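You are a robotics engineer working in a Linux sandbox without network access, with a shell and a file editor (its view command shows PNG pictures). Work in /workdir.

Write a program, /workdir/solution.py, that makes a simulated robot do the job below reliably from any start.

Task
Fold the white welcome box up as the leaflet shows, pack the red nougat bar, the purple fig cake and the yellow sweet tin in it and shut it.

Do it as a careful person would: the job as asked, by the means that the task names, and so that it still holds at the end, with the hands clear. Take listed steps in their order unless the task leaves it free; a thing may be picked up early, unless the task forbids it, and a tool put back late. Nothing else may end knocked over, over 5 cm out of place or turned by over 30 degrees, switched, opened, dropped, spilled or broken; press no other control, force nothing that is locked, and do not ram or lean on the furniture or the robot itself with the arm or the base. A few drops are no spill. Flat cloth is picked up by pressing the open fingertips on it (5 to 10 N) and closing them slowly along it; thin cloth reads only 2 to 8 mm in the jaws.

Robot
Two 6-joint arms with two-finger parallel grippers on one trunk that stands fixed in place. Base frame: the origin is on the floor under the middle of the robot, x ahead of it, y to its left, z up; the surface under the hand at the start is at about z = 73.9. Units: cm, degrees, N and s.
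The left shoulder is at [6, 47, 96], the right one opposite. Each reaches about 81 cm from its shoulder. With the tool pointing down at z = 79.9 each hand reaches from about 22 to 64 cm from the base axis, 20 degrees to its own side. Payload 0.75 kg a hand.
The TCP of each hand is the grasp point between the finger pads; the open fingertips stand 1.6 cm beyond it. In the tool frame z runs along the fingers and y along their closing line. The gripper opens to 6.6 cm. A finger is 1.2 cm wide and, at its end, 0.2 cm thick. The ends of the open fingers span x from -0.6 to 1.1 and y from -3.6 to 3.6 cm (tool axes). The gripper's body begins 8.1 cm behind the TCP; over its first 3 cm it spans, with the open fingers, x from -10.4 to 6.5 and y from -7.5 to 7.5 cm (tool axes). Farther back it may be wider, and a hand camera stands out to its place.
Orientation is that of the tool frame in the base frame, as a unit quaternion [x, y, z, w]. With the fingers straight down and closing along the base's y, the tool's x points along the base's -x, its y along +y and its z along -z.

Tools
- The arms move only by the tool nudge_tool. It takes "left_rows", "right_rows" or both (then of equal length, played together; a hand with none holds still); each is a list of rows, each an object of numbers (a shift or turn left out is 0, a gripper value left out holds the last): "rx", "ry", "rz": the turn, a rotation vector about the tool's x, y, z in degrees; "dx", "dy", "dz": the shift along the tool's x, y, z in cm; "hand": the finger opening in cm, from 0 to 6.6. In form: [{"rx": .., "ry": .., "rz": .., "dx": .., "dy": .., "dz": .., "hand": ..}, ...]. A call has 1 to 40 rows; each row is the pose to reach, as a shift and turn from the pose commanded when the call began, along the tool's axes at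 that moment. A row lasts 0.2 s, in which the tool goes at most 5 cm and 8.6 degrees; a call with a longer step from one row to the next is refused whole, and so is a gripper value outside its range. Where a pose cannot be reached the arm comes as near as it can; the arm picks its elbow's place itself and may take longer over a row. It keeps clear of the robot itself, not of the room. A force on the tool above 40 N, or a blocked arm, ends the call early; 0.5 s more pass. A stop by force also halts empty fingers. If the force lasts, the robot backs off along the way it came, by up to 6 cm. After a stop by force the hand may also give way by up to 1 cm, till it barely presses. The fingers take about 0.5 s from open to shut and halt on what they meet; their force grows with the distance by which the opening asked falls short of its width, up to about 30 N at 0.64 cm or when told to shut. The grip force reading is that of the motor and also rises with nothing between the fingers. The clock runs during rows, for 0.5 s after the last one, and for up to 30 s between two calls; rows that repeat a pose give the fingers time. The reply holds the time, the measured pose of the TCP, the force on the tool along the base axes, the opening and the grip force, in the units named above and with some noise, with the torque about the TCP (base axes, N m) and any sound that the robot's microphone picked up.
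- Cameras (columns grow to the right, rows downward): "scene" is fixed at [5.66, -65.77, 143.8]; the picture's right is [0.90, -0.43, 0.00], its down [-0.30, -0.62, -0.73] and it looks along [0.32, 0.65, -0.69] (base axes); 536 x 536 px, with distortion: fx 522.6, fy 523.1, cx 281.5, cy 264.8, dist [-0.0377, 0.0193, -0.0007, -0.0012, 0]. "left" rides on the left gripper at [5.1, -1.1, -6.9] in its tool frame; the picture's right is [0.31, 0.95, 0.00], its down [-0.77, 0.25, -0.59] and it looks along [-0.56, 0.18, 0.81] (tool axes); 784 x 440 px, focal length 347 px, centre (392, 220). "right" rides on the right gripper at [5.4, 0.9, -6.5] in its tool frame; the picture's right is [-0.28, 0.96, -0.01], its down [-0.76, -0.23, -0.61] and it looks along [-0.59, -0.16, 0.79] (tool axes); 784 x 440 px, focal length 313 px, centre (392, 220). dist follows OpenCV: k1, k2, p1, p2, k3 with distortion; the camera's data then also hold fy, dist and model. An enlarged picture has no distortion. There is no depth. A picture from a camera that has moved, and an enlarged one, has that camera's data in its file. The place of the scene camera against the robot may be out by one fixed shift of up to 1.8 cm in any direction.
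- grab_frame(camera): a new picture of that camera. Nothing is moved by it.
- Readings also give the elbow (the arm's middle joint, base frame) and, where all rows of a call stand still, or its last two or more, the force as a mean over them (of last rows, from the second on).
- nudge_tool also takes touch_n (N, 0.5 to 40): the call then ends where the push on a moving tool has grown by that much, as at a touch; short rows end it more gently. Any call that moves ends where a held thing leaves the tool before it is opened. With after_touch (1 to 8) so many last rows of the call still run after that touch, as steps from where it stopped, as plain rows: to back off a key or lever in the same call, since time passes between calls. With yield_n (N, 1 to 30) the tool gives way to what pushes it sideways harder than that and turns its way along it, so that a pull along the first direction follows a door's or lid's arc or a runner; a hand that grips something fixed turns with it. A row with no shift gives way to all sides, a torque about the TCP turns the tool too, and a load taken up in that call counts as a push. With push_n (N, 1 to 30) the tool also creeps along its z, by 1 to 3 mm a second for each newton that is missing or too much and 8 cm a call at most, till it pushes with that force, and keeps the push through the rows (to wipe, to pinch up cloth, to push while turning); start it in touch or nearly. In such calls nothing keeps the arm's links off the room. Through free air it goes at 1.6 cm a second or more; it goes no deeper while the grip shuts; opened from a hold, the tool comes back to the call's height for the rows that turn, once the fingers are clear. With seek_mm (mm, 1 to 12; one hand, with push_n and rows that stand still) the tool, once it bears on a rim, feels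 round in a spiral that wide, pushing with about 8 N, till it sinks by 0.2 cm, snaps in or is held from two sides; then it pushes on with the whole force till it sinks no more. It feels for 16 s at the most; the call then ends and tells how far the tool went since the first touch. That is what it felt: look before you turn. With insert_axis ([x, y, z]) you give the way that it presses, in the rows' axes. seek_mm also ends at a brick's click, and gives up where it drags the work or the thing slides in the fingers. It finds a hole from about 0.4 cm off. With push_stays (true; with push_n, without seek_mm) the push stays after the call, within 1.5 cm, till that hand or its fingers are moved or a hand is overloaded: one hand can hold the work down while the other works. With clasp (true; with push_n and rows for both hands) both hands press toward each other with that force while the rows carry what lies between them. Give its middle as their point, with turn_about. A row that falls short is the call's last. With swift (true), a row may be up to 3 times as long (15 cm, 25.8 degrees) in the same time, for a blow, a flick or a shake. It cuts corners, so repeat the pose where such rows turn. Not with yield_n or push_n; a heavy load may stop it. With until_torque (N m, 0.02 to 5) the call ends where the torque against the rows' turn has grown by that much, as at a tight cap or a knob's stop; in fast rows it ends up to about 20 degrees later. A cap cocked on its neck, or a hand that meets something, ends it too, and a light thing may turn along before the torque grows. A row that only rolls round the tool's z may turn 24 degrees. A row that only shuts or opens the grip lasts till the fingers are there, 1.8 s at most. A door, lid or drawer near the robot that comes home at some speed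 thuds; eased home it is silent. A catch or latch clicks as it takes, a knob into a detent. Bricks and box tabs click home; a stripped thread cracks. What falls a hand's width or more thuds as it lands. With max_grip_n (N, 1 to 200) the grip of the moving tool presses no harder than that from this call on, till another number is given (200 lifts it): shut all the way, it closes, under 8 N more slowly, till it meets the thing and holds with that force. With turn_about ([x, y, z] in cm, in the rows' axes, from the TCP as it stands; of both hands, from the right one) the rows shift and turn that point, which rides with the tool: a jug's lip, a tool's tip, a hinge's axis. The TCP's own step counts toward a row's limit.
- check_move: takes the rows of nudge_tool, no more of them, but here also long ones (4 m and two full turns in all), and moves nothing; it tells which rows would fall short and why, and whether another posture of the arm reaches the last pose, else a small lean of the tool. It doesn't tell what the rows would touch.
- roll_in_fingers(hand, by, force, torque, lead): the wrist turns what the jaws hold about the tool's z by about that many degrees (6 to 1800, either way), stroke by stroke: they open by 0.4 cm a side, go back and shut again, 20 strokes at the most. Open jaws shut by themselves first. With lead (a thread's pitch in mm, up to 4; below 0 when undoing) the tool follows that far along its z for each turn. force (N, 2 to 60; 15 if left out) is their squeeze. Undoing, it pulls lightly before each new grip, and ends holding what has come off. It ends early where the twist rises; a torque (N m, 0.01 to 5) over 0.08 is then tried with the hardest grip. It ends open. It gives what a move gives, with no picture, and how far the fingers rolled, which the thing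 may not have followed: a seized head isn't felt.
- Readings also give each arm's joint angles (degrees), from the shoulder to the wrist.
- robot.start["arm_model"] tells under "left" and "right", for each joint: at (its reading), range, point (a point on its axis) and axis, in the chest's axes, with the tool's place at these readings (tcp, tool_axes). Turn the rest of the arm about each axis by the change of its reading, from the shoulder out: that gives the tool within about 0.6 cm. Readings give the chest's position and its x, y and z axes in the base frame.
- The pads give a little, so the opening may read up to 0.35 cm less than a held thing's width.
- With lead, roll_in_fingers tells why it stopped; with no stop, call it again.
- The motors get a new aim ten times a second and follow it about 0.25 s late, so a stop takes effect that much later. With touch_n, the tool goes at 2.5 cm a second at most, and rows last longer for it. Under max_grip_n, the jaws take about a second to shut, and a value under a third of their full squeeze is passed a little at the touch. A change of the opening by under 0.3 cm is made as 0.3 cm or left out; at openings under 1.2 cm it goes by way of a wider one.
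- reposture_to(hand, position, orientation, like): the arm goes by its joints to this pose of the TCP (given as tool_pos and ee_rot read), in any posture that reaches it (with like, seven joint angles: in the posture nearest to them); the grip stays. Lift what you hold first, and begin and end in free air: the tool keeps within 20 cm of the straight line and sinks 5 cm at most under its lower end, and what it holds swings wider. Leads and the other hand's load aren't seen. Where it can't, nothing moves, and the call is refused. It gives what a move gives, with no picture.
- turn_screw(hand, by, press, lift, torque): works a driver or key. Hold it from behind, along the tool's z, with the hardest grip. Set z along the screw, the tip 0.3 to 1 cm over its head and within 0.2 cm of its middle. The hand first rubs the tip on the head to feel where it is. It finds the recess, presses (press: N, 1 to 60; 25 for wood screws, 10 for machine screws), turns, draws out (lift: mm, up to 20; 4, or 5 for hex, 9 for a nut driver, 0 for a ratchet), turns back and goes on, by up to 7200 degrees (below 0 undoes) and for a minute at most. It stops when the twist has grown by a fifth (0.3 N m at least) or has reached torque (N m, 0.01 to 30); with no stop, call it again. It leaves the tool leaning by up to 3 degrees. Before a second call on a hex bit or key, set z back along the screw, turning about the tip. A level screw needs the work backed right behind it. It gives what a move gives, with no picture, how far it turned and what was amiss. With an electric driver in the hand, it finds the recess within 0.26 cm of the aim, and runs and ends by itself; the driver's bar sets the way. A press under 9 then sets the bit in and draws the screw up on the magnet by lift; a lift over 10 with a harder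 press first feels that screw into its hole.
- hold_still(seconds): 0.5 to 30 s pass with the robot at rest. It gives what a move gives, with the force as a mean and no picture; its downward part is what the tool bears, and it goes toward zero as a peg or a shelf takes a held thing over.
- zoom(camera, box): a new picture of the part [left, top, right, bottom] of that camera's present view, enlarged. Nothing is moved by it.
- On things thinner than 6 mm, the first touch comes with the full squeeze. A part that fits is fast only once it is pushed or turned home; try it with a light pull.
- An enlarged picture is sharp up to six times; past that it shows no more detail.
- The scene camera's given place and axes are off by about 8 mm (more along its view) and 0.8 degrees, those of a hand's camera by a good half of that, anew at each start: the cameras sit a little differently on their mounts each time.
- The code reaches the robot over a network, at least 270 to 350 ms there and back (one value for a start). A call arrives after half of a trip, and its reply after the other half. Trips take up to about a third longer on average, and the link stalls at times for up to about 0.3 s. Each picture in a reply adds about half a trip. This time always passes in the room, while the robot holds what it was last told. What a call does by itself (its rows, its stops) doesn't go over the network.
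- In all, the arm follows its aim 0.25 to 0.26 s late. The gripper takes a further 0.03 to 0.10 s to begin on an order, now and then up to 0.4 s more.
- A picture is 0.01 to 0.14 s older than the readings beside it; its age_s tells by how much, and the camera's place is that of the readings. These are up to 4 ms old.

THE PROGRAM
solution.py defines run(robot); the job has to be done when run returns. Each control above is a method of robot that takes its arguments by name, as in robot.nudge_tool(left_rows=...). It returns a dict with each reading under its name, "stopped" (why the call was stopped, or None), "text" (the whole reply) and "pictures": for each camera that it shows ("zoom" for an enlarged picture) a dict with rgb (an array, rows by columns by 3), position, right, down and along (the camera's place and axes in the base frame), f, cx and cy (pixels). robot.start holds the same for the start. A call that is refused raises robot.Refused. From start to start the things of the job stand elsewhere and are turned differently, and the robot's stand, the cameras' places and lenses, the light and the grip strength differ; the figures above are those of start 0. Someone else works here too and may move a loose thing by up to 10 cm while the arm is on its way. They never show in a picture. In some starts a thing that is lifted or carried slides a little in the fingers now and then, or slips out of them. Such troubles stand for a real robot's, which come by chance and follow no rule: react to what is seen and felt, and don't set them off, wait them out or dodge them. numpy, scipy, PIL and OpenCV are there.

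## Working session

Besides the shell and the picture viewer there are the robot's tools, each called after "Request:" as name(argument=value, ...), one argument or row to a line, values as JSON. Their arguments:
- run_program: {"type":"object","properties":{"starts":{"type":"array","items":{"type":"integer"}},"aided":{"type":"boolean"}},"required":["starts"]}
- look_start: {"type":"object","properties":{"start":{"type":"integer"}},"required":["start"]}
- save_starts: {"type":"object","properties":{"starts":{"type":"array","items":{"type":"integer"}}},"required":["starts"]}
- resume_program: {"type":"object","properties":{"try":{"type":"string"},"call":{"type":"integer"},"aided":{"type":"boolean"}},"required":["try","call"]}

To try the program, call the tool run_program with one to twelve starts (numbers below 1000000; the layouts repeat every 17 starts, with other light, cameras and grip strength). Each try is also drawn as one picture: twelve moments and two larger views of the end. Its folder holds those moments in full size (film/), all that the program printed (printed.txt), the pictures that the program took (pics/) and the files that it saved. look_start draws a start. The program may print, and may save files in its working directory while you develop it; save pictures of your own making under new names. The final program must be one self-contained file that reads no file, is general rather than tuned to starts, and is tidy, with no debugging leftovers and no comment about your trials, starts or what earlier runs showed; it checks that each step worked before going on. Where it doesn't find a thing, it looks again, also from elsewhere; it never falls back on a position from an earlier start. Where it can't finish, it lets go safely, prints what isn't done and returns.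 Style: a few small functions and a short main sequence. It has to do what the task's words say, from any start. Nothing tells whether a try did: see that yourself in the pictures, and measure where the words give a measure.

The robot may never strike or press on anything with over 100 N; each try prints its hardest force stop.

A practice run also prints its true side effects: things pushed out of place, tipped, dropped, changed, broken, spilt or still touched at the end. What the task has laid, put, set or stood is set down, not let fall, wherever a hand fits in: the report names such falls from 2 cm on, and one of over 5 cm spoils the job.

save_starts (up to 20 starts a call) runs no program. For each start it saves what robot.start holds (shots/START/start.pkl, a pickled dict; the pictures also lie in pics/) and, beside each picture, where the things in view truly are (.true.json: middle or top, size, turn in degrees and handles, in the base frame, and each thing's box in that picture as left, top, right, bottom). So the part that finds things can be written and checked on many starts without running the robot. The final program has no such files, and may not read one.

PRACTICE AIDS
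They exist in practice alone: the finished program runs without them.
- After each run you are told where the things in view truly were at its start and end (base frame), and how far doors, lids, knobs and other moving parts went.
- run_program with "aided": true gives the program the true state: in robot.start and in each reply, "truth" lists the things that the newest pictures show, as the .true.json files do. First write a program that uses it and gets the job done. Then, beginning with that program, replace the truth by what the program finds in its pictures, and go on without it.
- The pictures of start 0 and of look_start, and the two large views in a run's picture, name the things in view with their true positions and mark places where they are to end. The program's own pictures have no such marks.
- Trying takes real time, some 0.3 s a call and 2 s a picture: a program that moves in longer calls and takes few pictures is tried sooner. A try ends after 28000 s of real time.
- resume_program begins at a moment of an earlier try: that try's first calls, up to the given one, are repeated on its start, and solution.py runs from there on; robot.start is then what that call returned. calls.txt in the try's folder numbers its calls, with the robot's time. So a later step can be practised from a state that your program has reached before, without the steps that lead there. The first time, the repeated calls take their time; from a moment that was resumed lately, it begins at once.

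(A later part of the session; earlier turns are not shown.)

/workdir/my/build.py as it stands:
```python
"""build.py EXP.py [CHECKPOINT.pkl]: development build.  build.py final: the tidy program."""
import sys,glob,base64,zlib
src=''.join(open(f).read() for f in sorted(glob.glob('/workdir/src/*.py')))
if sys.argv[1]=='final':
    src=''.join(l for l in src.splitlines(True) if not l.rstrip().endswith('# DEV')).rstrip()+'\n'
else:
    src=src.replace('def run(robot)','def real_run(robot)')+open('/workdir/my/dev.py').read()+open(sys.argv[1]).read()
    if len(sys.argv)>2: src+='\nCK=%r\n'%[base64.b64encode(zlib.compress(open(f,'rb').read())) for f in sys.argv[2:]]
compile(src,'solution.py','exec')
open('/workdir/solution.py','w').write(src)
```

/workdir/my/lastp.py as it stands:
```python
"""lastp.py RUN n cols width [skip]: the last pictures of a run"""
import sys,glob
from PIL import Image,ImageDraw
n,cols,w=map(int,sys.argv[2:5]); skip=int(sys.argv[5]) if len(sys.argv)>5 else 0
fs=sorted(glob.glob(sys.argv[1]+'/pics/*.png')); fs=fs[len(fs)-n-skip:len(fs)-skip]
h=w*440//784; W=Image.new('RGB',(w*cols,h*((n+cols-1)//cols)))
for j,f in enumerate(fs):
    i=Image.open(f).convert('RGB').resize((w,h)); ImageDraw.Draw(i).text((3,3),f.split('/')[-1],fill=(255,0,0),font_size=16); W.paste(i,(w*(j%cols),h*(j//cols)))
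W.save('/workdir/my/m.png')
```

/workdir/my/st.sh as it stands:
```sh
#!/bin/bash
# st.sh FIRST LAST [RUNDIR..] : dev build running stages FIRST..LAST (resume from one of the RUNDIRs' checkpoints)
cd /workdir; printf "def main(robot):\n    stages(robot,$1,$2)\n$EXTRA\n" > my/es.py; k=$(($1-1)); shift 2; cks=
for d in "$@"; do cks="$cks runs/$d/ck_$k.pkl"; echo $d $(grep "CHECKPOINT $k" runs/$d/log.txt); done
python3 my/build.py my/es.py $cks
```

View /workdir/my/m1.png

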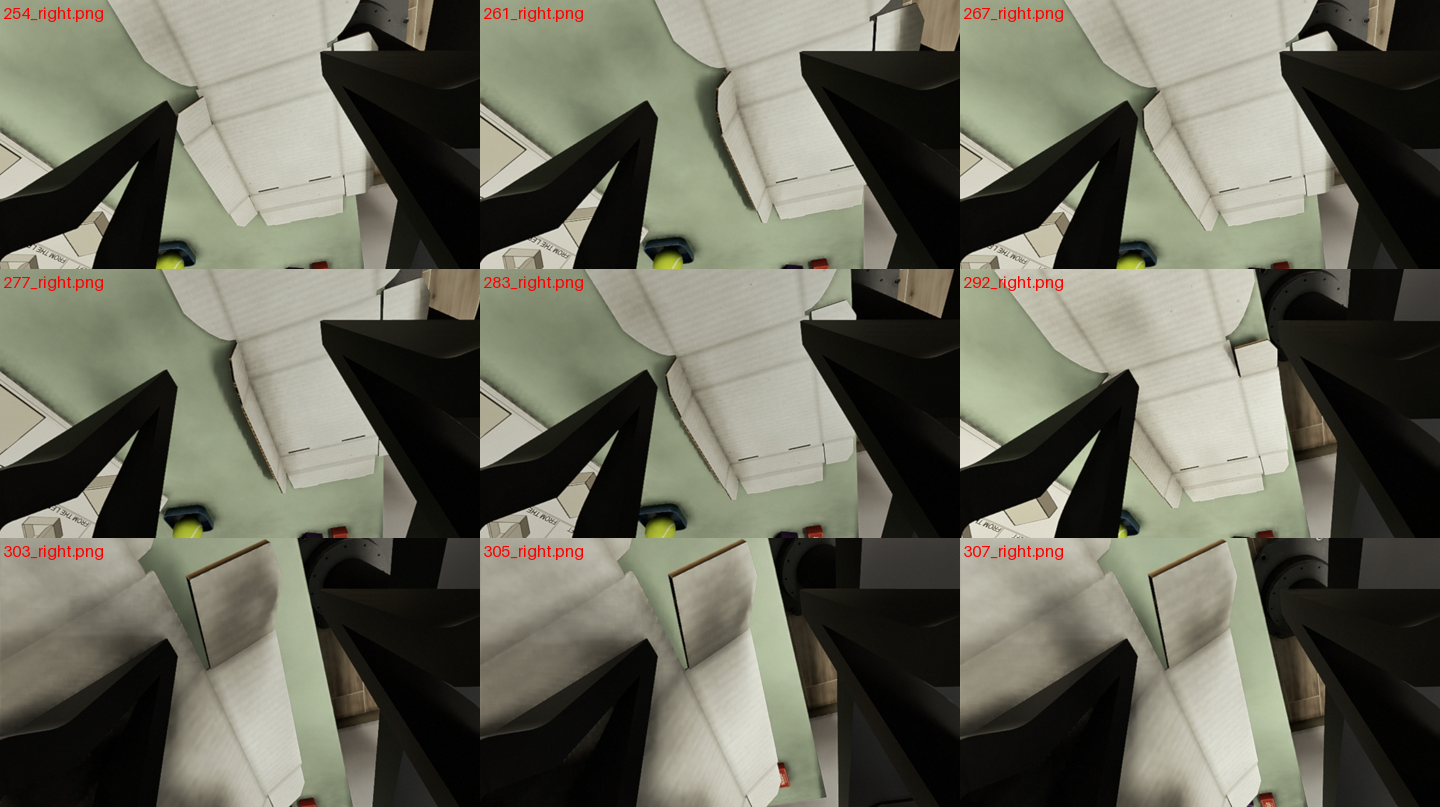

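View /workdir/my/m2.png

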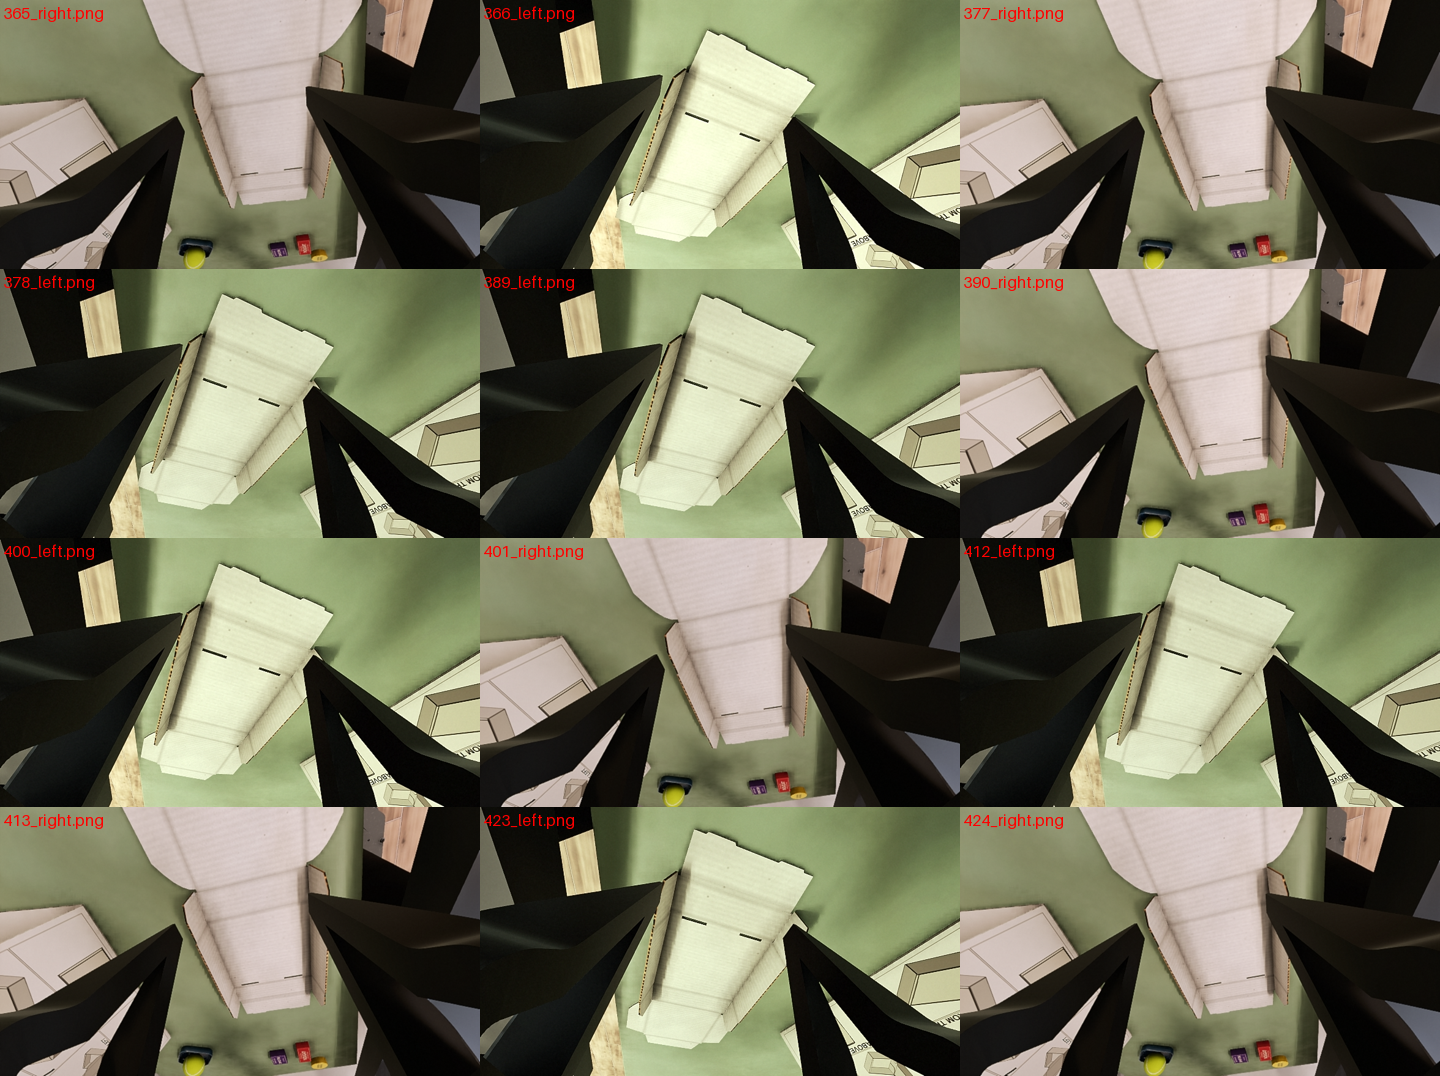

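View /workdir/my/m.png

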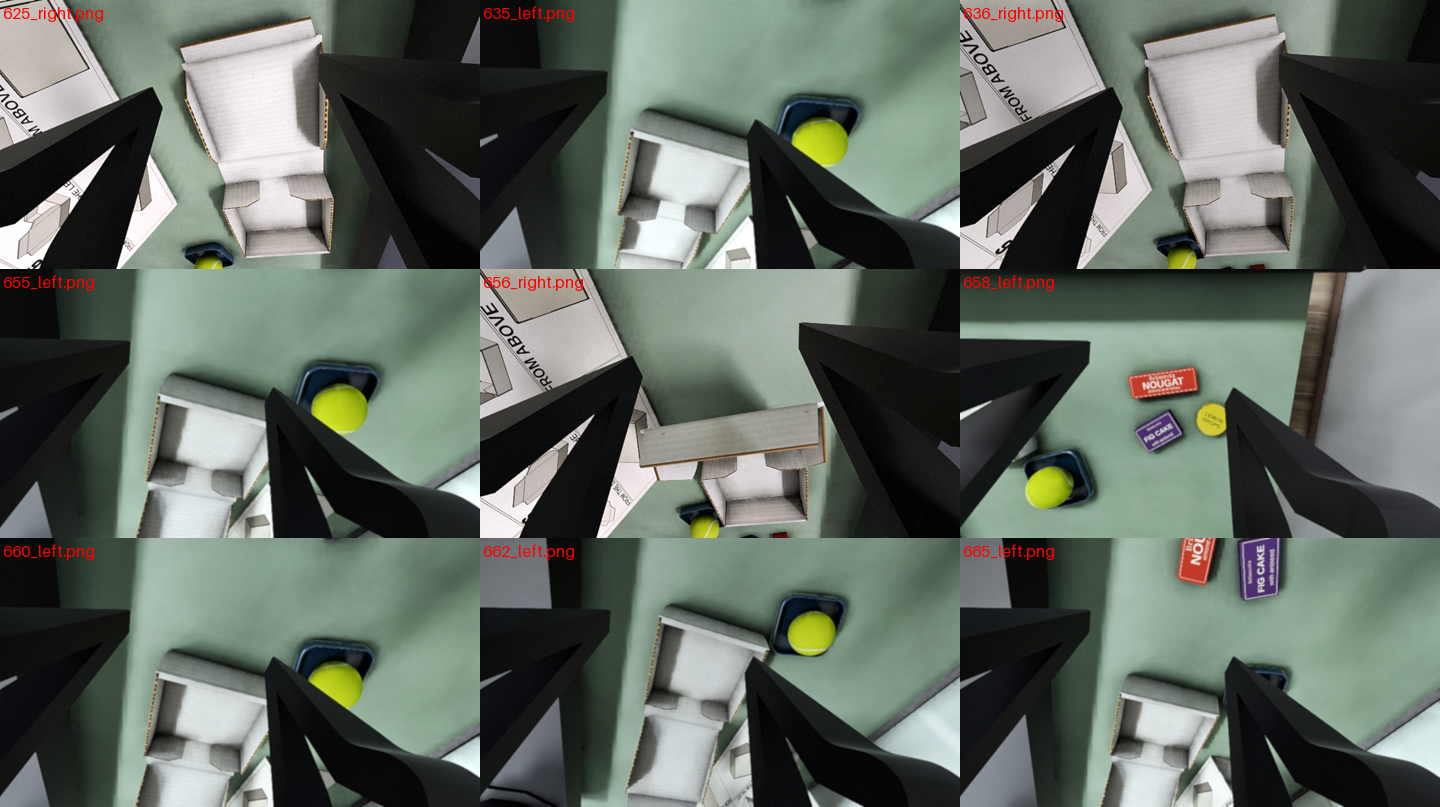

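```bash
cd /workdir && EXTRA="PEEK=False" my/st.sh 0 7 && tail -3 my/es.py
```

```text
def main(robot):
    stages(robot,0,7)
PEEK=False
```

Request:
run_program(
  starts=[204,206,207,208],
  aided=true,
)

```text
start 204: the program ran to its end; ended at 361 s after 160 calls; force stops 0; side effects: none; picture: runs/077_start204/film.png
truly, at the start (base frame, cm): white welcome box middle [29.3, -5.9, 73.8], turned 151.0 degrees; red nougat bar middle [33.3, 34.6, 74.6], turned -46.0 degrees; white welcome box inside top [29.2, -6.1, 74.0], turned 151.0 degrees; purple fig cake middle [49.8, 8.0, 74.7], turned -93.0 degrees; yellow sweet tin middle [39.7, 20.4, 74.7], turned 60.0 degrees; white welcome box front wall middle [34.7, 3.9, 73.8], turned to -0.0 degrees (shut 90.0, open 0.0); white welcome box right side middle [19.9, -0.8, 73.8], turned to -0.0 degrees (shut 90.0, open 0.0); white welcome box wall top middle [36.1, 6.5, 73.8], turned to -0.0 degrees (shut 90.0, open 0.0); white welcome box right front ear middle [25.3, 9.1, 73.8], turned to -0.0 degrees (shut 90.0, open 0.0); white welcome box inner wall middle [37.5, 8.9, 73.8], turned to -0.0 degrees (shut 90.0, open 0.0); white welcome box left side middle [38.7, -11.1, 73.8], turned to -0.0 degrees (shut 90.0, open 0.0); white welcome box left front ear middle [44.1, -1.2, 73.8], turned to -0.0 degrees (shut 90.0, open 0.0); white welcome box back wall middle [23.9, -15.8, 73.8], turned to -0.0 degrees (shut 90.0, open 0.0); white welcome box left back ear middle [33.3, -20.9, 73.8], turned to 0.0 degrees (shut 90.0, open 0.0); white welcome box lid middle [18.7, -25.1, 73.8], turned to 0.0 degrees (shut 90.0, open 0.0); tennis ball middle [57.2, 23.2, 77.4], turned 145.0 degrees
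truly, at the end (base frame, cm): white welcome box middle [30.8, -9.7, 73.8], turned 170.0 degrees; red nougat bar middle [33.3, 34.6, 74.6], turned -46.0 degrees; white welcome box inside top [30.7, -9.9, 74.0], turned 170.0 degrees; purple fig cake middle [43.7, 30.7, 74.7], turned -90.0 degrees; yellow sweet tin middle [38.9, 39.0, 74.7], turned 81.0 degrees; white welcome box inner wall middle [33.8, 7.0, 73.8], turned to 0.1 degrees (shut 90.0, open 0.0); white welcome box wall top middle [33.3, 4.2, 73.8], turned to -0.1 degrees (shut 90.0, open 0.0); white welcome box left lid wing middle [36.4, -33.3, 73.8], turned to -0.0 degrees (shut 90.0, open 0.0); white welcome box lid middle [26.9, -31.3, 73.8], turned to 0.0 degrees (shut 90.0, open 0.0); white welcome box front wall middle [32.7, 1.3, 73.8], turned to -0.0 degrees (shut 90.0, open 0.0); white welcome box left back ear middle [39.3, -22.6, 73.8], turned to 0.0 degrees (shut 90.0, open 0.0); white welcome box back wall middle [28.8, -20.8, 73.8], turned to 0.0 degrees (shut 90.0, open 0.0); white welcome box right front ear middle [22.2, 3.3, 73.8], turned to 0.0 degrees (shut 90.0, open 0.0); white welcome box left front ear middle [43.3, -0.5, 73.8], turned to 0.0 degrees (shut 90.0, open 0.0); white welcome box lid flap middle [25.1, -41.4, 73.8], turned to 0.0 degrees (shut 90.0, open 0.0); white welcome box right lid wing middle [17.3, -29.9, 73.8], turned to 0.0 degrees (shut 90.0, open 0.0)
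truly, parts that move: white welcome box front wall turns from 90 (shut) to 0 (open) degrees: -0 at the start, -0 to -0 on the way, -0 at the end; white welcome box right side turns from 90 (shut) to 0 (open) degrees: -0 at the start, -0 to -0 on the way, 0 at the end; white welcome box wall top turns from 90 (shut) to 0 (open) degrees: -0 at the start, -0.1 to -0 on the way, -0.1 at the end; white welcome box right front ear turns from 90 (shut) to 0 (open) degrees: -0 at the start, -0 to -0 on the way, 0 at the end; white welcome box inner wall turns from 90 (shut) to 0 (open) degrees: -0 at the start, -0 to 0.1 on the way, 0.1 at the end; white welcome box left side turns from 90 (shut) to 0 (open) degrees: -0 at the start, -0 to -0 on the way, 0 at the end; white welcome box left front ear turns from 90 (shut) to 0 (open) degrees: -0 at the start, -0 to -0 on the way, 0 at the end; white welcome box back wall turns from 90 (shut) to 0 (open) degrees: -0 at the start, -0 to -0 on the way, 0 at the end

start 206: the program ran to its end; ended at 1743 s after 661 calls; force stops 0; side effects: none; picture: runs/077_start206/film.png
truly, at the start (base frame, cm): white welcome box middle [43.4, -11.7, 74.6], turned 155.0 degrees; red nougat bar middle [33.3, 12.5, 75.4], turned -111.0 degrees; white welcome box inside top [43.3, -11.8, 74.7], turned 155.0 degrees; purple fig cake middle [47.6, 21.5, 75.4], turned 66.0 degrees; yellow sweet tin middle [40.0, 11.4, 75.4], turned 51.0 degrees; white welcome box right back ear middle [29.0, -17.3, 74.6], turned to 0.0 degrees (shut 90.0, open 0.0); white welcome box right side middle [33.7, -7.2, 74.6], turned to -0.0 degrees (shut 90.0, open 0.0); white welcome box back wall middle [38.7, -21.8, 74.6],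 turned to -0.0 degrees (shut 90.0, open 0.0); white welcome box right lid wing middle [25.3, -27.8, 74.6], turned to 0.0 degrees (shut 90.0, open 0.0); white welcome box right front ear middle [38.4, 3.1, 74.6], turned to -0.0 degrees (shut 90.0, open 0.0); white welcome box lid middle [34.2, -31.6, 74.6], turned to 0.0 degrees (shut 90.0, open 0.0); white welcome box front wall middle [48.1, -1.5, 74.6], turned to -0.0 degrees (shut 90.0, open 0.0); white welcome box left back ear middle [48.4, -26.3, 74.6], turned to 0.0 degrees (shut 90.0, open 0.0); white welcome box left side middle [53.1, -16.1, 74.6], turned to -0.0 degrees (shut 90.0, open 0.0); white welcome box wall top middle [49.3, 1.2, 74.6], turned to -0.0 degrees (shut 90.0, open 0.0); white welcome box left lid wing middle [42.8, -35.9, 74.6], turned to 0.0 degrees (shut 90.0, open 0.0)
truly, at the end (base frame, cm): white welcome box wall top middle [35.9, 10.7, 79.7], turned to 87.9 degrees (shut 90.0, open 0.0); white welcome box front wall middle [35.9, 11.0, 77.1], turned to 89.4 degrees (shut 90.0, open 0.0); white welcome box inner wall middle [35.9, 10.3, 77.2], turned to 91.3 degrees (shut 90.0, open 0.0); white welcome box lid middle [36.3, 1.6, 79.3], turned to 94.6 degrees (shut 90.0, open 0.0); white welcome box right side middle [28.1, 2.0, 77.1], turned to 89.6 degrees (shut 90.0, open 0.0); white welcome box right lid wing middle [28.8, 1.6, 77.3], turned to 94.6 degrees (shut 90.0, open 0.0); white welcome box left lid wing middle [43.8, 2.2, 77.4], turned to 95.5 degrees (shut 90.0, open 0.0); white welcome box left side middle [44.4, 2.7, 77.1], turned to 89.7 degrees (shut 90.0, open 0.0); white welcome box back wall middle [36.7, -6.4, 77.1], turned to 87.7 degrees (shut 90.0, open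 0.0); tennis ball middle [65.9, 9.4, 78.1], turned 84.0 degrees; blue trinket dish middle [65.9, 9.4, 75.4], turned -96.0 degrees; box leaflet middle [79.1, -19.2, 87.7], turned -82.0 degrees
truly, parts that move: white welcome box right back ear turns from 90 (shut) to 0 (open) degrees: 0 at the start, -8.3 to 160.5 on the way, 89.5 at the end; white welcome box right side turns from 90 (shut) to 0 (open) degrees: -0 at the start, -0.2 to 138.6 on the way, 89.6 at the end; white welcome box back wall turns from 90 (shut) to 0 (open) degrees: -0 at the start, -9.1 to 90.5 on the way, 87.7 at the end; white welcome box right lid wing turns from 90 (shut) to 0 (open) degrees: 0 at the start, 0 to 172 on the way, 94.6 at the end; white welcome box right front ear turns from 90 (shut) to 0 (open) degrees: -0 at the start, -7.4 to 163.3 on the way, 89.6 at the end; white welcome box lid turns from 90 (shut) to 0 (open) degrees: 0 at the start, -6.1 to 94.6 on the way, 94.6 at the end; white welcome box front wall turns from 90 (shut) to 0 (open) degrees: -0 at the start, -0 to 90.6 on the way, 89.4 at the end; white welcome box left back ear turns from 90 (shut) to 0 (open) degrees: 0 at the start, -7.2 to 164.3 on the way, 89.5 at the end

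start 207: the program ran to its end; ended at 1741 s after 645 calls; force stops 0; side effects: none; picture: runs/077_start207/film.png
truly, at the start (base frame, cm): white welcome box middle [31.2, -18.4, 73.8], turned 170.0 degrees; red nougat bar middle [22.5, 12.9, 74.6], turned 67.0 degrees; white welcome box inside top [31.2, -18.6, 74.0], turned 170.0 degrees; purple fig cake middle [37.6, 10.1, 74.7], turned 109.0 degrees; yellow sweet tin middle [40.5, 21.8, 74.7], turned 32.0 degrees; white welcome box left side middle [41.7, -20.3, 73.8], turned to -0.0 degrees (shut 90.0, open 0.0); white welcome box left front ear middle [43.7, -9.3, 73.8], turned to -0.0 degrees (shut 90.0, open 0.0); white welcome box front wall middle [33.2, -7.4, 73.8], turned to -0.0 degrees (shut 90.0, open 0.0); tennis ball middle [50.6, 12.6, 77.4], turned 104.0 degrees; white welcome box left back ear middle [39.7, -31.3, 73.8], turned to 0.0 degrees (shut 90.0, open 0.0); white welcome box wall top middle [33.7, -4.5, 73.8], turned to -0.0 degrees (shut 90.0, open 0.0); white welcome box back wall middle [29.2, -29.4, 73.8], turned to -0.0 degrees (shut 90.0, open 0.0); box leaflet middle [59.2, -30.4, 87.0], turned -93.0 degrees; white welcome box inner wall middle [34.2, -1.7, 73.8], turned to -0.0 degrees (shut 90.0, open 0.0); white welcome box right side middle [20.6, -16.5, 73.8], turned to -0.0 degrees (shut 90.0, open 0.0); blue trinket dish middle [50.6, 12.6, 74.7], turned -76.0 degrees
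truly, at the end (base frame, cm): white welcome box wall top middle [36.3, 10.5, 79.0], turned to 86.1 degrees (shut 90.0, open 0.0); white welcome box front wall middle [36.3, 10.9, 76.4], turned to 89.5 degrees (shut 90.0, open 0.0); white welcome box inner wall middle [36.3, 10.2, 76.5], turned to 93.1 degrees (shut 90.0, open 0.0); white welcome box lid flap middle [36.3, 9.7, 76.2], turned to 85.1 degrees (shut 90.0, open 0.0); white welcome box lid middle [36.7, 1.5, 78.6], turned to 94.6 degrees (shut 90.0, open 0.0); white welcome box right side middle [28.5, 1.8, 76.4], turned to 90.1 degrees (shut 90.0, open 0.0); white welcome box right lid wing middle [29.1, 1.4, 76.6], turned to 95.1 degrees (shut 90.0, open 0.0); box leaflet middle [59.2, -30.4, 87.0], turned -93.0 degrees; tennis ball middle [50.6, 12.6, 77.4], turned 104.0 degrees; white welcome box left lid wing middle [44.1, 2.1, 76.6], turned to 96.9 degrees (shut 90.0, open 0.0); white welcome box left side middle [44.8, 2.5, 76.4], turned to 89.7 degrees (shut 90.0, open 0.0); blue trinket dish middle [50.6, 12.6, 74.7], turned -76.0 degrees; white welcome box back wall middle [37.0, -6.6, 76.4], turned to 87.7 degrees (shut 90.0, open 0.0)
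truly, parts that move: white welcome box left side turns from 90 (shut) to 0 (open) degrees: -0 at the start, -0.1 to 141.1 on the way, 89.7 at the end; white welcome box left front ear turns from 90 (shut) to 0 (open) degrees: -0 at the start, -8.5 to 163.2 on the way, 89.6 at the end; white welcome box front wall turns from 90 (shut) to 0 (open) degrees: -0 at the start, -0.2 to 90.6 on the way, 89.5 at the end; white welcome box left back ear turns from 90 (shut) to 0 (open) degrees: 0 at the start, -8.7 to 161 on the way, 89.6 at the end; white welcome box wall top turns from 90 (shut) to 0 (open) degrees: -0 at the start, -0.1 to 96.9 on the way, 86.1 at the end; white welcome box back wall turns from 90 (shut) to 0 (open) degrees: -0 at the start, -9.3 to 90.5 on the way, 87.7 at the end; white welcome box inner wall turns from 90 (shut) to 0 (open) degrees: -0 at the start, -0 to 99.6 on the way, 93.1 at the end; white welcome box right side turns from 90 (shut) to 0 (open) degrees: -0 at the start, -0.1 to 141.9 on the way, 90.1 at the end

start 208: the program ran to its end; ended at 1695 s after 646 calls; force stops 1, the hardest at 40 N; side effects: none; picture: runs/077_start208/film.png
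truly, at the start (base frame, cm): white welcome box middle [36.8, -10.9, 73.2], turned -161.0 degrees; red nougat bar middle [28.2, 13.5, 74.0], turned -113.0 degrees; white welcome box inside top [36.8, -11.1, 73.4], turned -161.0 degrees; purple fig cake middle [42.7, 16.3, 74.1], turned 82.0 degrees; yellow sweet tin middle [43.0, 25.1, 74.1], turned -114.0 degrees; white welcome box right side middle [26.6, -14.4, 73.2], turned to -0.0 degrees (shut 90.0, open 0.0); white welcome box front wall middle [33.1, -0.3, 73.2], turned to -0.0 degrees (shut 90.0, open 0.0); white welcome box back wall middle [40.4, -21.6, 73.2], turned to -0.0 degrees (shut 90.0, open 0.0); white welcome box right front ear middle [23.0, -3.8, 73.2], turned to -0.0 degrees (shut 90.0, open 0.0); white welcome box right back ear middle [30.2, -25.0, 73.2], turned to 0.0 degrees (shut 90.0, open 0.0); white welcome box left side middle [46.9, -7.5, 73.2], turned to -0.0 degrees (shut 90.0, open 0.0); white welcome box wall top middle [32.2, 2.4, 73.2], turned to -0.0 degrees (shut 90.0, open 0.0); white welcome box inner wall middle [31.3, 5.1, 73.2], turned to -0.0 degrees (shut 90.0, open 0.0); white welcome box left front ear middle [43.2, 3.2, 73.2], turned to -0.0 degrees (shut 90.0, open 0.0); white welcome box left back ear middle [50.5, -18.1, 73.2], turned to 0.0 degrees (shut 90.0, open 0.0); tennis ball middle [66.3, 24.0, 76.8], turned 59.0 degrees
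truly, at the end (base frame, cm): white welcome box wall top middle [36.5, 9.8, 78.4], turned to 86.6 degrees (shut 90.0, open 0.0); white welcome box front wall middle [36.5, 10.1, 75.8], turned to 89.5 degrees (shut 90.0, open 0.0); white welcome box inner wall middle [36.5, 9.4, 75.9], turned to 92.6 degrees (shut 90.0, open 0.0); white welcome box lid middle [36.7, 0.8, 78.0], turned to 94.6 degrees (shut 90.0, open 0.0); white welcome box right side middle [28.6, 1.3, 75.8], turned to 90.5 degrees (shut 90.0, open 0.0); white welcome box right lid wing middle [29.2, 0.8, 76.0], turned to 95.1 degrees (shut 90.0, open 0.0); white welcome box left side middle [44.8, 1.7, 75.8], turned to 89.7 degrees (shut 90.0, open 0.0); white welcome box back wall middle [36.9, -7.3, 75.8], turned to 87.7 degrees (shut 90.0, open 0.0); tennis ball middle [66.3, 24.0, 76.8], turned 59.0 degrees; blue trinket dish middle [66.3, 24.0, 74.1], turned -121.0 degrees; box leaflet middle [74.2, -10.8, 86.4], turned -100.0 degrees
truly, parts that move: white welcome box right side turns from 90 (shut) to 0 (open) degrees: -0 at the start, -0.1 to 141.8 on the way, 90.5 at the end; white welcome box front wall turns from 90 (shut) to 0 (open) degrees: -0 at the start, -0.1 to 90.6 on the way, 89.5 at the end; white welcome box back wall turns from 90 (shut) to 0 (open) degrees: -0 at the start, -9.8 to 90.5 on the way, 87.7 at the end; white welcome box right front ear turns from 90 (shut) to 0 (open) degrees: -0 at the start, -13.7 to 161.9 on the way, 89.6 at the end; white welcome box right back ear turns from 90 (shut) to 0 (open) degrees: 0 at the start, -15.1 to 152.5 on the way, 89.5 at the end; white welcome box left side turns from 90 (shut) to 0 (open) degrees: -0 at the start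, -0.1 to 141 on the way, 89.7 at the end; white welcome box wall top turns from 90 (shut) to 0 (open) degrees: -0 at the start, -0.1 to 97.7 on the way, 86.6 at the end; white welcome box inner wall turns from 90 (shut) to 0 (open) degrees: -0 at the start, -0 to 100.2 on the way, 92.6 at the end
```

```bash
cd /workdir && grep -v '~  sweet\|~survey' runs/077_start204/log.txt | tail -42 | cut -c1-170; echo; sed -n '325,373p' runs/076_start208/calls.txt | awk '{printf "%s:%s%s ", $1,$2,($4=="grab_frame"?"G":"")}'; echo; grep -v '~  sweet\|~survey' runs/077_start208/log.txt | sed -n '/resid/,/CHECKPOINT 2/p' | cut -c1-150
```

```text
take yellow sweet tin [39.8  20.69] [ 0.08 -0.37 -0.24] -> [39. 39.]
gripped 5.28 4.4 [-0.12  0.18 -0.13]
   !! 55 stopped in row 9 (left hand): the held thing left the tool; the commanded pose is now the measured one
~grip yellow sweet tin 0 0 0 0 0
take yellow sweet tin [39.44 20.86] [ 0.   -0.43 -0.16] -> [39. 39.]
gripped 5.3 5.8 [ 0.05  0.1  -0.1 ]
  see #83 0.93 [29.62 -5.95] -29.3 err [ 0.3 -0. ] 
   !! out of reach right ["row 4 (row 4: the arm would meet the robot's body; short by 0.4 cm and 0.0 degrees)"]
~feel right 0.56
~feel right -0.01
~feel right 0.0
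~drag ['right', 'left'] [ 34. -10.]
  see #100 0.91 [30.99 -9.02] -17.2 err [0.4 0.1] 
~drag ['right', 'left'] [ 34. -10.]
  see #110 0.92 [29.88 -9.17] -16.4 err [0.4 0. ] 
~drag ['right', 'left'] [ 34. -10.]
  see #120 0.93 [31.67 -9.79] -9.4 err [0.4 0. ] 
~drag ['right', 'left'] [ 34. -10.]
  see #130 0.95 [31.27 -9.57] -9.4 err [0.4 0. ] 
~drag ['right', 'left'] [ 34. -10.]
  see #140 0.94 [31.34 -9.93] -10.3 err [0.4 0.1] 
~drag ['right', 'left'] [ 34. -10.]
  see #150 0.94 [31.2  -9.66] -10.4 err [0.4 0. ] 
~drag ['right', 'left'] [ 34. -10.]
  see #160 0.94 [31.15 -9.66] -10.6 err [0.4 0. ] 
Traceback (most recent call last):
  File "solution.py", line 1630, in run
    try: main(SPY)
         ~~~~^^^^^
  File "solution.py", line 1674, in main
    stages(robot,0,7)
    ~~~~~~^^^^^^^^^^^
  File "solution.py", line 1655, in stages
    if first==0: rig=Rig(robot); box=get_ready(rig); checkpoint(0,(rig,box)); first=1
                                     ~~~~~~~~~^^^^^
  File "solution.py", line 1540, in get_ready
    place(rig, box, 34, -10)
    ~~~~~^^^^^^^^^^^^^^^^^^^
  File "solution.py", line 886, in place
    raise Failed('the box cannot be slid into place')
<run_path>.Failed: the box cannot be slid into place


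325:789.1 326:789.4G 327:789.9G 328:793.8 329:795.8 330:799.1 331:801.6 332:806.4 333:808.5 334:812.3 335:815.1 336:818.6 337:819.0G 338:819.4G 339:823.6 340:825.6 341:828.9 342:831.3 343:836.2 344:838.2 345:842.0 346:844.9 347:848.4 348:848.7G 349:849.2G 350:853.4 351:855.4 352:858.7 353:861.1 354:865.9 355:867.9 356:871.7 357:874.5 358:878.0 359:878.4G 360:878.8G 361:883.1 362:885.1 363:888.6 364:890.9 365:895.8 366:897.8 367:901.6 368:904.4 369:907.9 370:908.2G 371:908.7G 372:912.9 373:916.7 
resid left 9 [0.06 0.08 0.11 0.35] [-0.69  0.42 -0.19  4.13 -0.66 -2.99]
resid right 9 [0.12 0.11 0.09 0.47] [-0.99  0.1   0.3   1.48  1.14 -0.07]
~feel left 0.08
~feel left -0.0
~feel left -0.0
~feel right 0.17
~feel right 0.01
~feel right 0.0
CHECKPOINT 0 call 173 time 385.4
~drag ['right'] [ 33.5 -14. ]
  see #179 0.99 [ 33.18 -13.96] 1.1 err [ 0.1 -0.1] 
prise back ear+ [-0.01 -0.13 -0.05] w 5.63 7.8 
  see #187 0.97 [ 32.75 -13.56] 2.7 err [ 0.1 -0.2] side+=0 backE+=23
prise side+ [-0.25  0.02 -0.08] w 4.62 5.8 
  see #193 0.92 [ 32.05 -13.72] 1.8 err [ 0.  -0.1] side+=23 backE+=23
~drag ['right'] [ 33.5 -14. ]
  see #199 0.99 [ 33.51 -13.86] 1.7 err [ 0.1 -0.1] 
prise side+ [-0.14  0.04 -0.07] w 4.48 0.1 
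  see #205 0.74 [ 32.5  -14.26] 1.4 err [ 0.1 -0.1] side+=40 backE+=24
~drag ['right'] [ 34.2 -15.5]
  see #211 0.96 [ 34.45 -15.47] 0.7 err [ 0.1 -0.1] 
over side+ 135  1.23 [6.3, 4.9, 16.9]
  see #217 0.83 [ 33.1 -15.8] 1.0 err [ 0.1 -0.1] side+=66 backE+=11
~drag ['right'] [ 34.2 -15.5]
  see #223 0.93 [ 34.4  -15.37] 0.9 err [ 0.2 -0.1] 
   !! 226 stopped in row 22 (right hand): the held thing left the tool; the commanded pose is now the measured one
over side+ 150  1.99 [1.4, -5.6, 16.7]
  see #231 0.91 [ 33.83 -15.52] 1.1 err [ 0.1 -0.1] side+=80 backE+=-1
~drag ['right'] [ 37.5 -14. ]
  see #237 0.94 [ 37.44 -13.88] 0.7 err [ 0.2 -0.1] 
prise back ear- [-0.03 -0.01 -0.03] w 5.63 5.7 
  see #245 0.95 [ 37.46 -13.22] -0.1 err [ 0.2 -0. ] side-=1 backE-=23
prise side- [-0.02 -0.02  0.05] w 5.07 7.1 
  see #251 0.95 [ 38.05 -13.47] -1.8 err [0.1 0. ] side-=25 backE-=24
   !! 254 stopped in row 16 (right hand): the force on the tool passed its limit at 40 N (the readings are from after the stop); the commanded pose is
prise side- [-0.07  0.01  0.03] w 4.51 1.2 
  see #259 0.91 [ 38.58 -13.72] -3.9 err [ 0.2 -0. ] side-=45 backE-=24
~drag ['right'] [ 37.  -15.5]
  see #265 0.90 [ 36.79 -15.55] -3.4 err [ 0.2 -0. ] 
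over side- 135  1.43 [-12.8, -11.4, 25.4]
  see #271 0.88 [ 37.57 -15.58] -4.1 err [0.2 0. ] side-=70 backE-=11
~drag ['right', 'left'] [ 37.  -15.5]
  see #281 0.82 [ 37.37 -15.3 ] -1.3 err [0.3 0.2] 
   !! 284 stopped in row 21 (right hand): the held thing left the tool; the commanded pose is now the measured one
over side- 150  2.02 [-4.8, -3.3, 23.5]
  see #289 0.92 [ 38.02 -15.5 ] -1.8 err [ 0.1 -0. ] side-=80 backE-=-4
CHECKPOINT 1 call 289 time 707.4
~drag ['right'] [ 37. -13.]
  see #295 0.88 [ 36.95 -13.02] -1.1 err [ 0.2 -0. ] 
tuck back ear-  1.4 1.3
  see #306 0.78 [ 36.94 -12.63] -1.0 err [0.2 0.2] backE-=91/87
tuck front ear-  1.09 0.9
  see #317 0.81 [ 37.03 -12.66] -1.5 err [0.2 0.1] frontE-=89
~drag ['right'] [33.5 -9. ]
  see #323 0.88 [34.15 -9.35] -0.7 err [ 0.3 -0. ] 
tuck back ear+  1.46 0.7
  see #334 0.73 [33.94 -8.7 ] -0.6 err [0.2 0.2] backE+=93/88
tuck front ear+  0.84 0.8
  see #345 0.74 [33.97 -8.64] -0.3 err [0.3 0.3] frontE+=90
CHECKPOINT 2 call 345 time 861.4
```

```bash
cd /workdir && cat src/b_arm.py
```

```text
# ---------------------------------------------------------------- arms

UPPER_ARM, FOREARM, WRIST_TO_TCP = np.array([5.955, 0, 30]), 30., 19.974
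LINK_TO_TOOL = np.array([[0, 0, 1.], [0, 1, 0], [-1, 0, 0]])
TIP = np.array([0.25, 0, 1.6])                  # middle of the fingertips in the tool frame
OPEN = 6.6
COMPLIANCE = np.array([1.0, 0.2, 0.22, 0.7, 1.3, 4.])       # degrees per N m, joint by joint
HAND_CORNERS = [(x, side * y, z) for x, y, z in ((-2.4, 7.5, -9), (1.4, 7.5, -9), (-2.4, 7.5, -11.3), (1.4, 7.5, -11.3),
                                                 (-11, 3.2, -11), (6.5, 2.3, -7.5), (6.5, 2.3, -11.5)) for side in (-1, 1)]


def clears_trunk(T):
    """Whether a low hand keeps off the robot's own stand."""
    return apply(T, HAND_CORNERS)[:, 0].min() > 18.3


def chain(q):
    """Joint axes, points on them and the tool pose, all relative to the shoulder."""
    upper = rot(z=q[0]) @ rot(y=q[1])
    fore = upper @ rot(y=q[2] - 90) @ rot(x=q[3])
    hand = fore @ rot(y=q[4]) @ rot(x=q[5])
    elbow = upper @ UPPER_ARM
    wrist = elbow + FOREARM * fore[:, 0]
    axes = np.array([UP, upper[:, 1], upper[:, 1], fore[:, 0], fore[:, 1], hand[:, 0]])
    points = np.array([0 * UP, 0 * UP, elbow, wrist, wrist, wrist])
    return axes, points, pose(hand @ LINK_TO_TOOL, wrist + WRIST_TO_TCP * hand[:, 0])


def other_wrist(q):
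    """The joint angles that give the same pose with the wrist bent the other way."""
    return np.r_[q[:3], wrap(q[3] + 180), -q[4], wrap(q[5] + 180)]


def solve_joints(T, near=np.zeros(6)):
    """Elbow-up joint angles for a tool pose relative to the shoulder."""
    w = T[:3, 3] - WRIST_TO_TCP * T[:3, 2]
    a, b, d = norm(UPPER_ARM), FOREARM, norm(w)
    crank = atan2(UPPER_ARM[0], UPPER_ARM[2])
    waist = atan2(w[1], w[0])
    shoulder = acos(w[2] / d) - acos((a * a + d * d - b * b) / (2 * a * d)) - crank
    elbow = 180 - acos((a * a + b * b - d * d) / (2 * a * b)) + crank
    M = (rot(z=waist) @ rot(y=shoulder + elbow - 90)).T @ T[:3, :3] @ LINK_TO_TOOL.T
    q = np.array([waist, shoulder, elbow, atan2(M[1, 0], -M[2, 0]), acos(M[0, 0]), atan2(M[0, 1], M[0, 2])])
    return q if abs(wrap(q[3] - near[3])) <= 90 else other_wrist(q)


def servo_offsets(q, push):
    """What to add to an aim against weight and a wanted push, and the joints' dead bands."""
    axes, points, tool = chain(q)
    elbow, wrist = points[2], points[3]

    def torque(at, force, joints):
        return np.sum(np.cross(at - points, force) * axes, 1) * (np.arange(6) < joints) / 100

    weight = (torque(0.68 * elbow, -7.75 * UP, 2) + torque(0.38 * elbow + 0.62 * wrist, -7.15 * UP, 3)
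              + torque(wrist + tool[:3, :3] @ [-1, 0, 8.5], -8.35 * UP, 6))
    load = torque(apply(tool, TIP), push, 6)
    sag = weight * [0, 0.139, 0.135, 0.5, 0.4, 0]
    band = np.array([0.03, 0.105 * abs(weight[1] - load[1]), 0.36, 0.15, 0.15, 0.05])
    return COMPLIANCE * load - sag, band


class Key:
    """A key frame of a hand: fingertip pose, opening, force to press with, cm per row and, if set, the joints."""

    def __init__(self, T, grip=None, push=(0, 0, 0), speed=None, q=None):
        self.T, self.grip, self.push, self.speed, self.q = T, grip, np.asarray(push, float), speed, q


class Arm:
    """One arm: its readings, its calibration and the pose last commanded."""

    def __init__(self, name, start):
        model = start['arm_model'][name]
        self.name = name
        self.shoulder = np.round(np.add(start['chest position'], model['point'][1]), 1)
        self.limits = np.delete(model['range'], 2, 0)
        self.errors = np.zeros(15)              # joint zeros, shoulder shift, tool turn and shift
        self.tip = TIP.copy()
        self.read(start)
        self.mount = inv(self.tool) @ camera_pose(start['pictures'][name])
        self.command, self.direction = self.tool, np.zeros(6)
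        self.goal, self.grip, self.push = self.q, self.width, np.zeros(3)

    def read(self, reply):
        self.tool = pose(Rotation.from_quat(reply[self.name + '_ee_rot']).as_matrix(),
                         reply[self.name + '_tool_pos'])
        roll = reply[self.name + '_joint angles'][4] * (-1 if self.name == 'left' else 1)      # the left reads mirrored
        self.q = solve_joints(shifted(self.tool, -self.shoulder), [0, 0, 0, roll])
        self.width = reply[self.name + '_grip_width']

    def true_tool(self, q, errors=None):
        e = self.errors if errors is None else errors
        return shifted(chain(q + e[:6])[2] @ twist(e[9:]), self.shoulder + e[6:9])

    def tip_pose(self, q=None):
        return self.true_tool(self.q if q is None else q) @ pose(p=self.tip)

    def camera(self):
        return self.true_tool(self.q) @ self.mount

    @property
    def target(self):
        return self.tip_pose(self.goal)

    @property
    def lag(self):
        return (self.tip_pose() - self.target)[:3, 3]

    def joints_for(self, T, near=np.zeros(6)):
        e = self.errors
        tool = shifted(T @ pose(p=-self.tip) @ inv(twist(e[9:])), -self.shoulder - e[6:9])
        return solve_joints(tool, near) - e[:6]

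    def room(self, q):
        """How far the joints are from their limits and the arm from being stretched out."""
        return min((q - self.limits[:, 0]).min(), (self.limits[:, 1] - q).min(), q[2] - 14)

    def posture_for(self, poses):
        """The joint angles at the first pose from which the arm follows the others best, and the room left."""
        def room(q):
            least = 12 if q[4] > 0 else 7        # a wrist bent downward is preferred
            for T in poses:
                q = self.joints_for(T, q)
                least = min(least, self.room(q) + np.sign(q[4]) / 10)
            return least

        q = self.joints_for(poses[0])
        return max(((k, room(k)) for k in (q, other_wrist(q))), key=lambda option: option[1])

    def reaches(self, *poses):
        return self.posture_for(poses)[1] > 4

    def way(self, state, key, n):
        """n rows of (joints, push, opening) from such a state to a key frame."""
        (q, push, grip), start, rows = state, self.tip_pose(state[0]), []
        for t in np.arange(1, n + 1) / n:
            T = blend(start, key.T, t)
            if key.q is None:
                q = self.joints_for(T, q)
            else:
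                q = self.slide_to(state[0] + t * (key.q - state[0]), T[:3, 3])
            rows.append((q, push + t * (key.push - push), grip if key.grip is None else grip + t * (key.grip - grip)))
        return rows

    def slide_to(self, q, point):
        """Bring the fingertips to a point with the wrist held stiff."""
        for _ in range(4):
            axes, points, tool = chain(q)
            J = np.radians(np.cross(axes[:3], tool[:3, 3] - points[:3])).T
            q = q + np.r_[np.linalg.solve(J.T @ J + 1e-3 * np.eye(3), J.T @ (point - self.tip_pose(q)[:3, 3])), 0, 0, 0]
        return q

    def rows_needed(self, state, key, speed):
        probe = [state[0]] + [q for q, _, _ in self.way(state, key, 4)]
        steps = [(inv(self.tip_pose(a)) @ self.tip_pose(b), abs(b - a).max()) for a, b in zip(probe, probe[1:])]
        return int(0.99 + 4 * max(max(norm(D[:3, 3]) / speed, norm(rotvec(D)) / min(7, 2 + 3 * speed), turn / 12, 0.1)
                                  for D, turn in steps))

    def aim_at(self, q, push):
        """The pose to command so that the soft joints come to rest at q."""
        self.direction = np.clip(self.direction + (q - self.goal) / 0.1, -1, 1)
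        self.goal, self.push = q, push
        offset, band = servo_offsets(q, push)
        return shifted(chain(q + offset + band * self.direction)[2], self.shoulder)


class Rig:
    """Both arms and the cameras."""

    def __init__(self, robot):
        self.robot, self.clicks, self.carrying = robot, 0, False
        self.arms = {h: Arm(h, robot.start) for h in HANDS}
        for arm in self.arms.values():
            self.anchor(arm, arm.tool)

    def read(self, reply):
        self.reply = reply  # DEV
        self.clicks += ''.join(re.findall('heard.*', reply['text'])).count('click')
        for arm in self.arms.values():
            arm.read(reply)

    def anchor(self, arm, T):
        """Command a pose outright, so that later shifts count from a known one."""
        try:
            self.read(self.robot.reposture_to(hand=arm.name, position=T[:3, 3].tolist(),
                                              orientation=Rotation.from_matrix(T[:3, :3]).as_quat().tolist()))
            arm.command, arm.anchored = T, True
        except self.robot.Refused:
            arm.command, arm.anchored = arm.tool, False

    def view(self, hand):
        arm, picture = self.arms[hand], self.robot.grab_frame(camera=hand)['pictures'][hand]
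        arm.q = solve_joints(shifted(camera_pose(picture) @ inv(arm.mount), -arm.shoulder), arm.q)
        keep(hand, picture, arm.camera())  # DEV
        return View(picture, arm.camera())

    def move(self, speed=2., rest=1, options={}, **keys):
        """Take the fingertips through key frames in straight lines, the hands in step."""
        keys = {h: [k if isinstance(k, Key) else Key(k) for k in (ks if isinstance(ks, list) else [ks])]
                for h, ks in keys.items()}
        plan = {h: [(self.arms[h].goal, self.arms[h].push, self.arms[h].grip)] for h in keys}
        for i in range(max(map(len, keys.values()))):
            now = {h: ks[min(i, len(ks) - 1)] for h, ks in keys.items()}
            n = max(self.arms[h].rows_needed(plan[h][-1], key, key.speed or speed) for h, key in now.items())
            for h, key in now.items():
                plan[h] += self.arms[h].way(plan[h][-1], key, n)
        for h in keys:
            if min(self.arms[h].room(q) for q, _, _ in plan[h][1:]) < 1.5:
                raise Stopped(f'the {h} arm cannot reach a pose')
        self.send({h: [(self.arms[h].aim_at(q, push), grip) for q, push, grip in rows[1:] + rows[-1:] * rest]
                   for h, rows in plan.items()}, options)

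    def travel(self, hand, poses, grip, height):
        """Go up to a height, across and down to the first of some poses, in a posture that suits them all."""
        arm = self.arms[hand]
        start, end = (shifted(T, max(height - T[2, 3], 0) * UP) for T in (arm.target, poses[0]))
        q = arm.posture_for([end, blend(end, poses[0], 0.5), *poses])[0]
        self.move(**{hand: [start, Key(end, grip, speed=4, q=q), poses[0]]})
        servo(arm)  # DEV

    def send(self, rows, options={}):
        """Play rows of (commanded pose, opening)."""
        hands, played, last = list(rows), [], [self.arms[h].command for h in rows]
        for row in zip(*rows.values()):
            steps = [inv(A) @ B for A, (B, _) in zip(last, row)]
            n = 1 + int(max(max(norm(D[:3, 3]) / 4.9, norm(rotvec(D)) / 7.8) for D in steps))
            played += [[(blend(A, B, (i + 1) / n), grip) for A, (B, grip) in zip(last, row)] for i in range(n)]
            last = [T for T, _ in row]
        while played:
            played = played[self.play(hands, played[:40], options):]

    def play(self, hands, rows, options):
        """One call with as many of the rows as fit into it; returns how many of them are done."""
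        arms, call = [self.arms[h] for h in hands], {h + '_rows': [] for h in hands}
        for row in rows:
            steps = [inv(arm.command) @ T for arm, (T, _) in zip(arms, row)]
            if max(norm(rotvec(D)) for D in steps) > 80:
                break
            for h, D, (_, grip) in zip(hands, steps, row):
                values = map(float, [*D[:3, 3], *rotvec(D), np.clip(grip, 0, OPEN)])
                call[h + '_rows'].append(dict(zip(('dx', 'dy', 'dz', 'rx', 'ry', 'rz', 'hand'), values)))
        reply = self.robot.nudge_tool(**call, **options)
        self.read(reply)
        reason = reply['stopped']
        if reason and (self.carrying or 'left the tool' not in reason):
            for arm in self.arms.values():
                self.anchor(arm, arm.aim_at(arm.q, np.zeros(3)))
            raise Stopped(reason)
        done = int(re.search(r'row (\d+)', reason)[1]) if reason else len(call[hands[0] + '_rows'])
        for arm, (T, grip) in zip(arms, rows[done - 1]):
            arm.command, arm.grip = T, grip
        for arm in self.arms.values():
            if any(key.startswith(arm.name + ' hand out of reach') for key in reply):
                log('   !! out of reach', arm.name, [v for k, v in reply.items() if 'out of reach' in k])  # DEV
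                self.anchor(arm, arm.aim_at(arm.q, np.zeros(3)))
            elif reason or (arm in arms and not arm.anchored):
                self.anchor(arm, arm.command)
        return done
```

```bash
cd /workdir && python3 my/lastp.py runs/077_start204 15 3 480; awk '$1>=91 && $1<=130' runs/077_start204/forces.txt | grep -v withdraw | cut -c1-90
```

```text
91 travel:5<pin:2 8.0 -3.7 1.9 1.1 2.1 4.5
92 pin:3<slide:4 8.1 -2.3 2.2 -2.2 -0.8 6.0
93 travel:5<pin:2 1.7 -1.8 3.4 -0.7 -0.2 6.1
94 pin:3<slide:4 0.4 -0.1 11.2 -0.1 -1.2 4.7
95 slide:8<place:11 -5.9 11.2 11.5 4.4 7.7 5.9
96 slide:14<place:11 6.0 -7.5 -7.4 1.0 0.8 -7.3
101 travel:5<pin:2 -1.9 2.6 -3.9 0.7 -0.2 5.6
102 pin:3<slide:4 -2.7 3.3 -3.3 0.5 0.6 3.1
103 travel:5<pin:2 1.9 -1.7 3.3 1.5 1.3 4.5
104 pin:3<slide:4 0.7 -2.4 8.3 2.8 1.3 4.3
105 slide:8<place:11 -5.5 11.3 11.6 6.0 7.5 1.5
106 slide:14<place:11 6.4 -6.8 -7.2 4.2 3.5 -6.7
111 travel:5<pin:2 -1.8 2.9 -5.2 0.5 1.2 5.0
112 pin:3<slide:4 -1.7 2.1 -4.2 1.3 1.6 3.6
113 travel:5<pin:2 1.2 -1.1 3.9 0.5 1.7 4.1
114 pin:3<slide:4 3.0 -4.0 9.0 1.6 0.4 4.8
115 slide:8<place:11 -4.3 9.6 8.6 5.3 7.1 3.7
116 slide:14<place:11 5.4 -8.8 -6.9 6.6 4.7 -6.7
121 travel:5<pin:2 -1.8 2.3 -5.2 -0.2 0.1 3.7
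122 pin:3<slide:4 -2.7 2.6 -4.4 1.3 1.5 5.2
123 travel:5<pin:2 1.2 -2.1 3.8 1.8 2.1 4.7
124 pin:3<slide:4 2.7 -3.9 8.3 1.0 1.6 4.0
125 slide:8<place:11 -4.0 11.4 10.3 5.6 6.0 3.2
126 slide:14<place:11 6.4 -8.4 -7.7 4.5 2.8 -6.6
```

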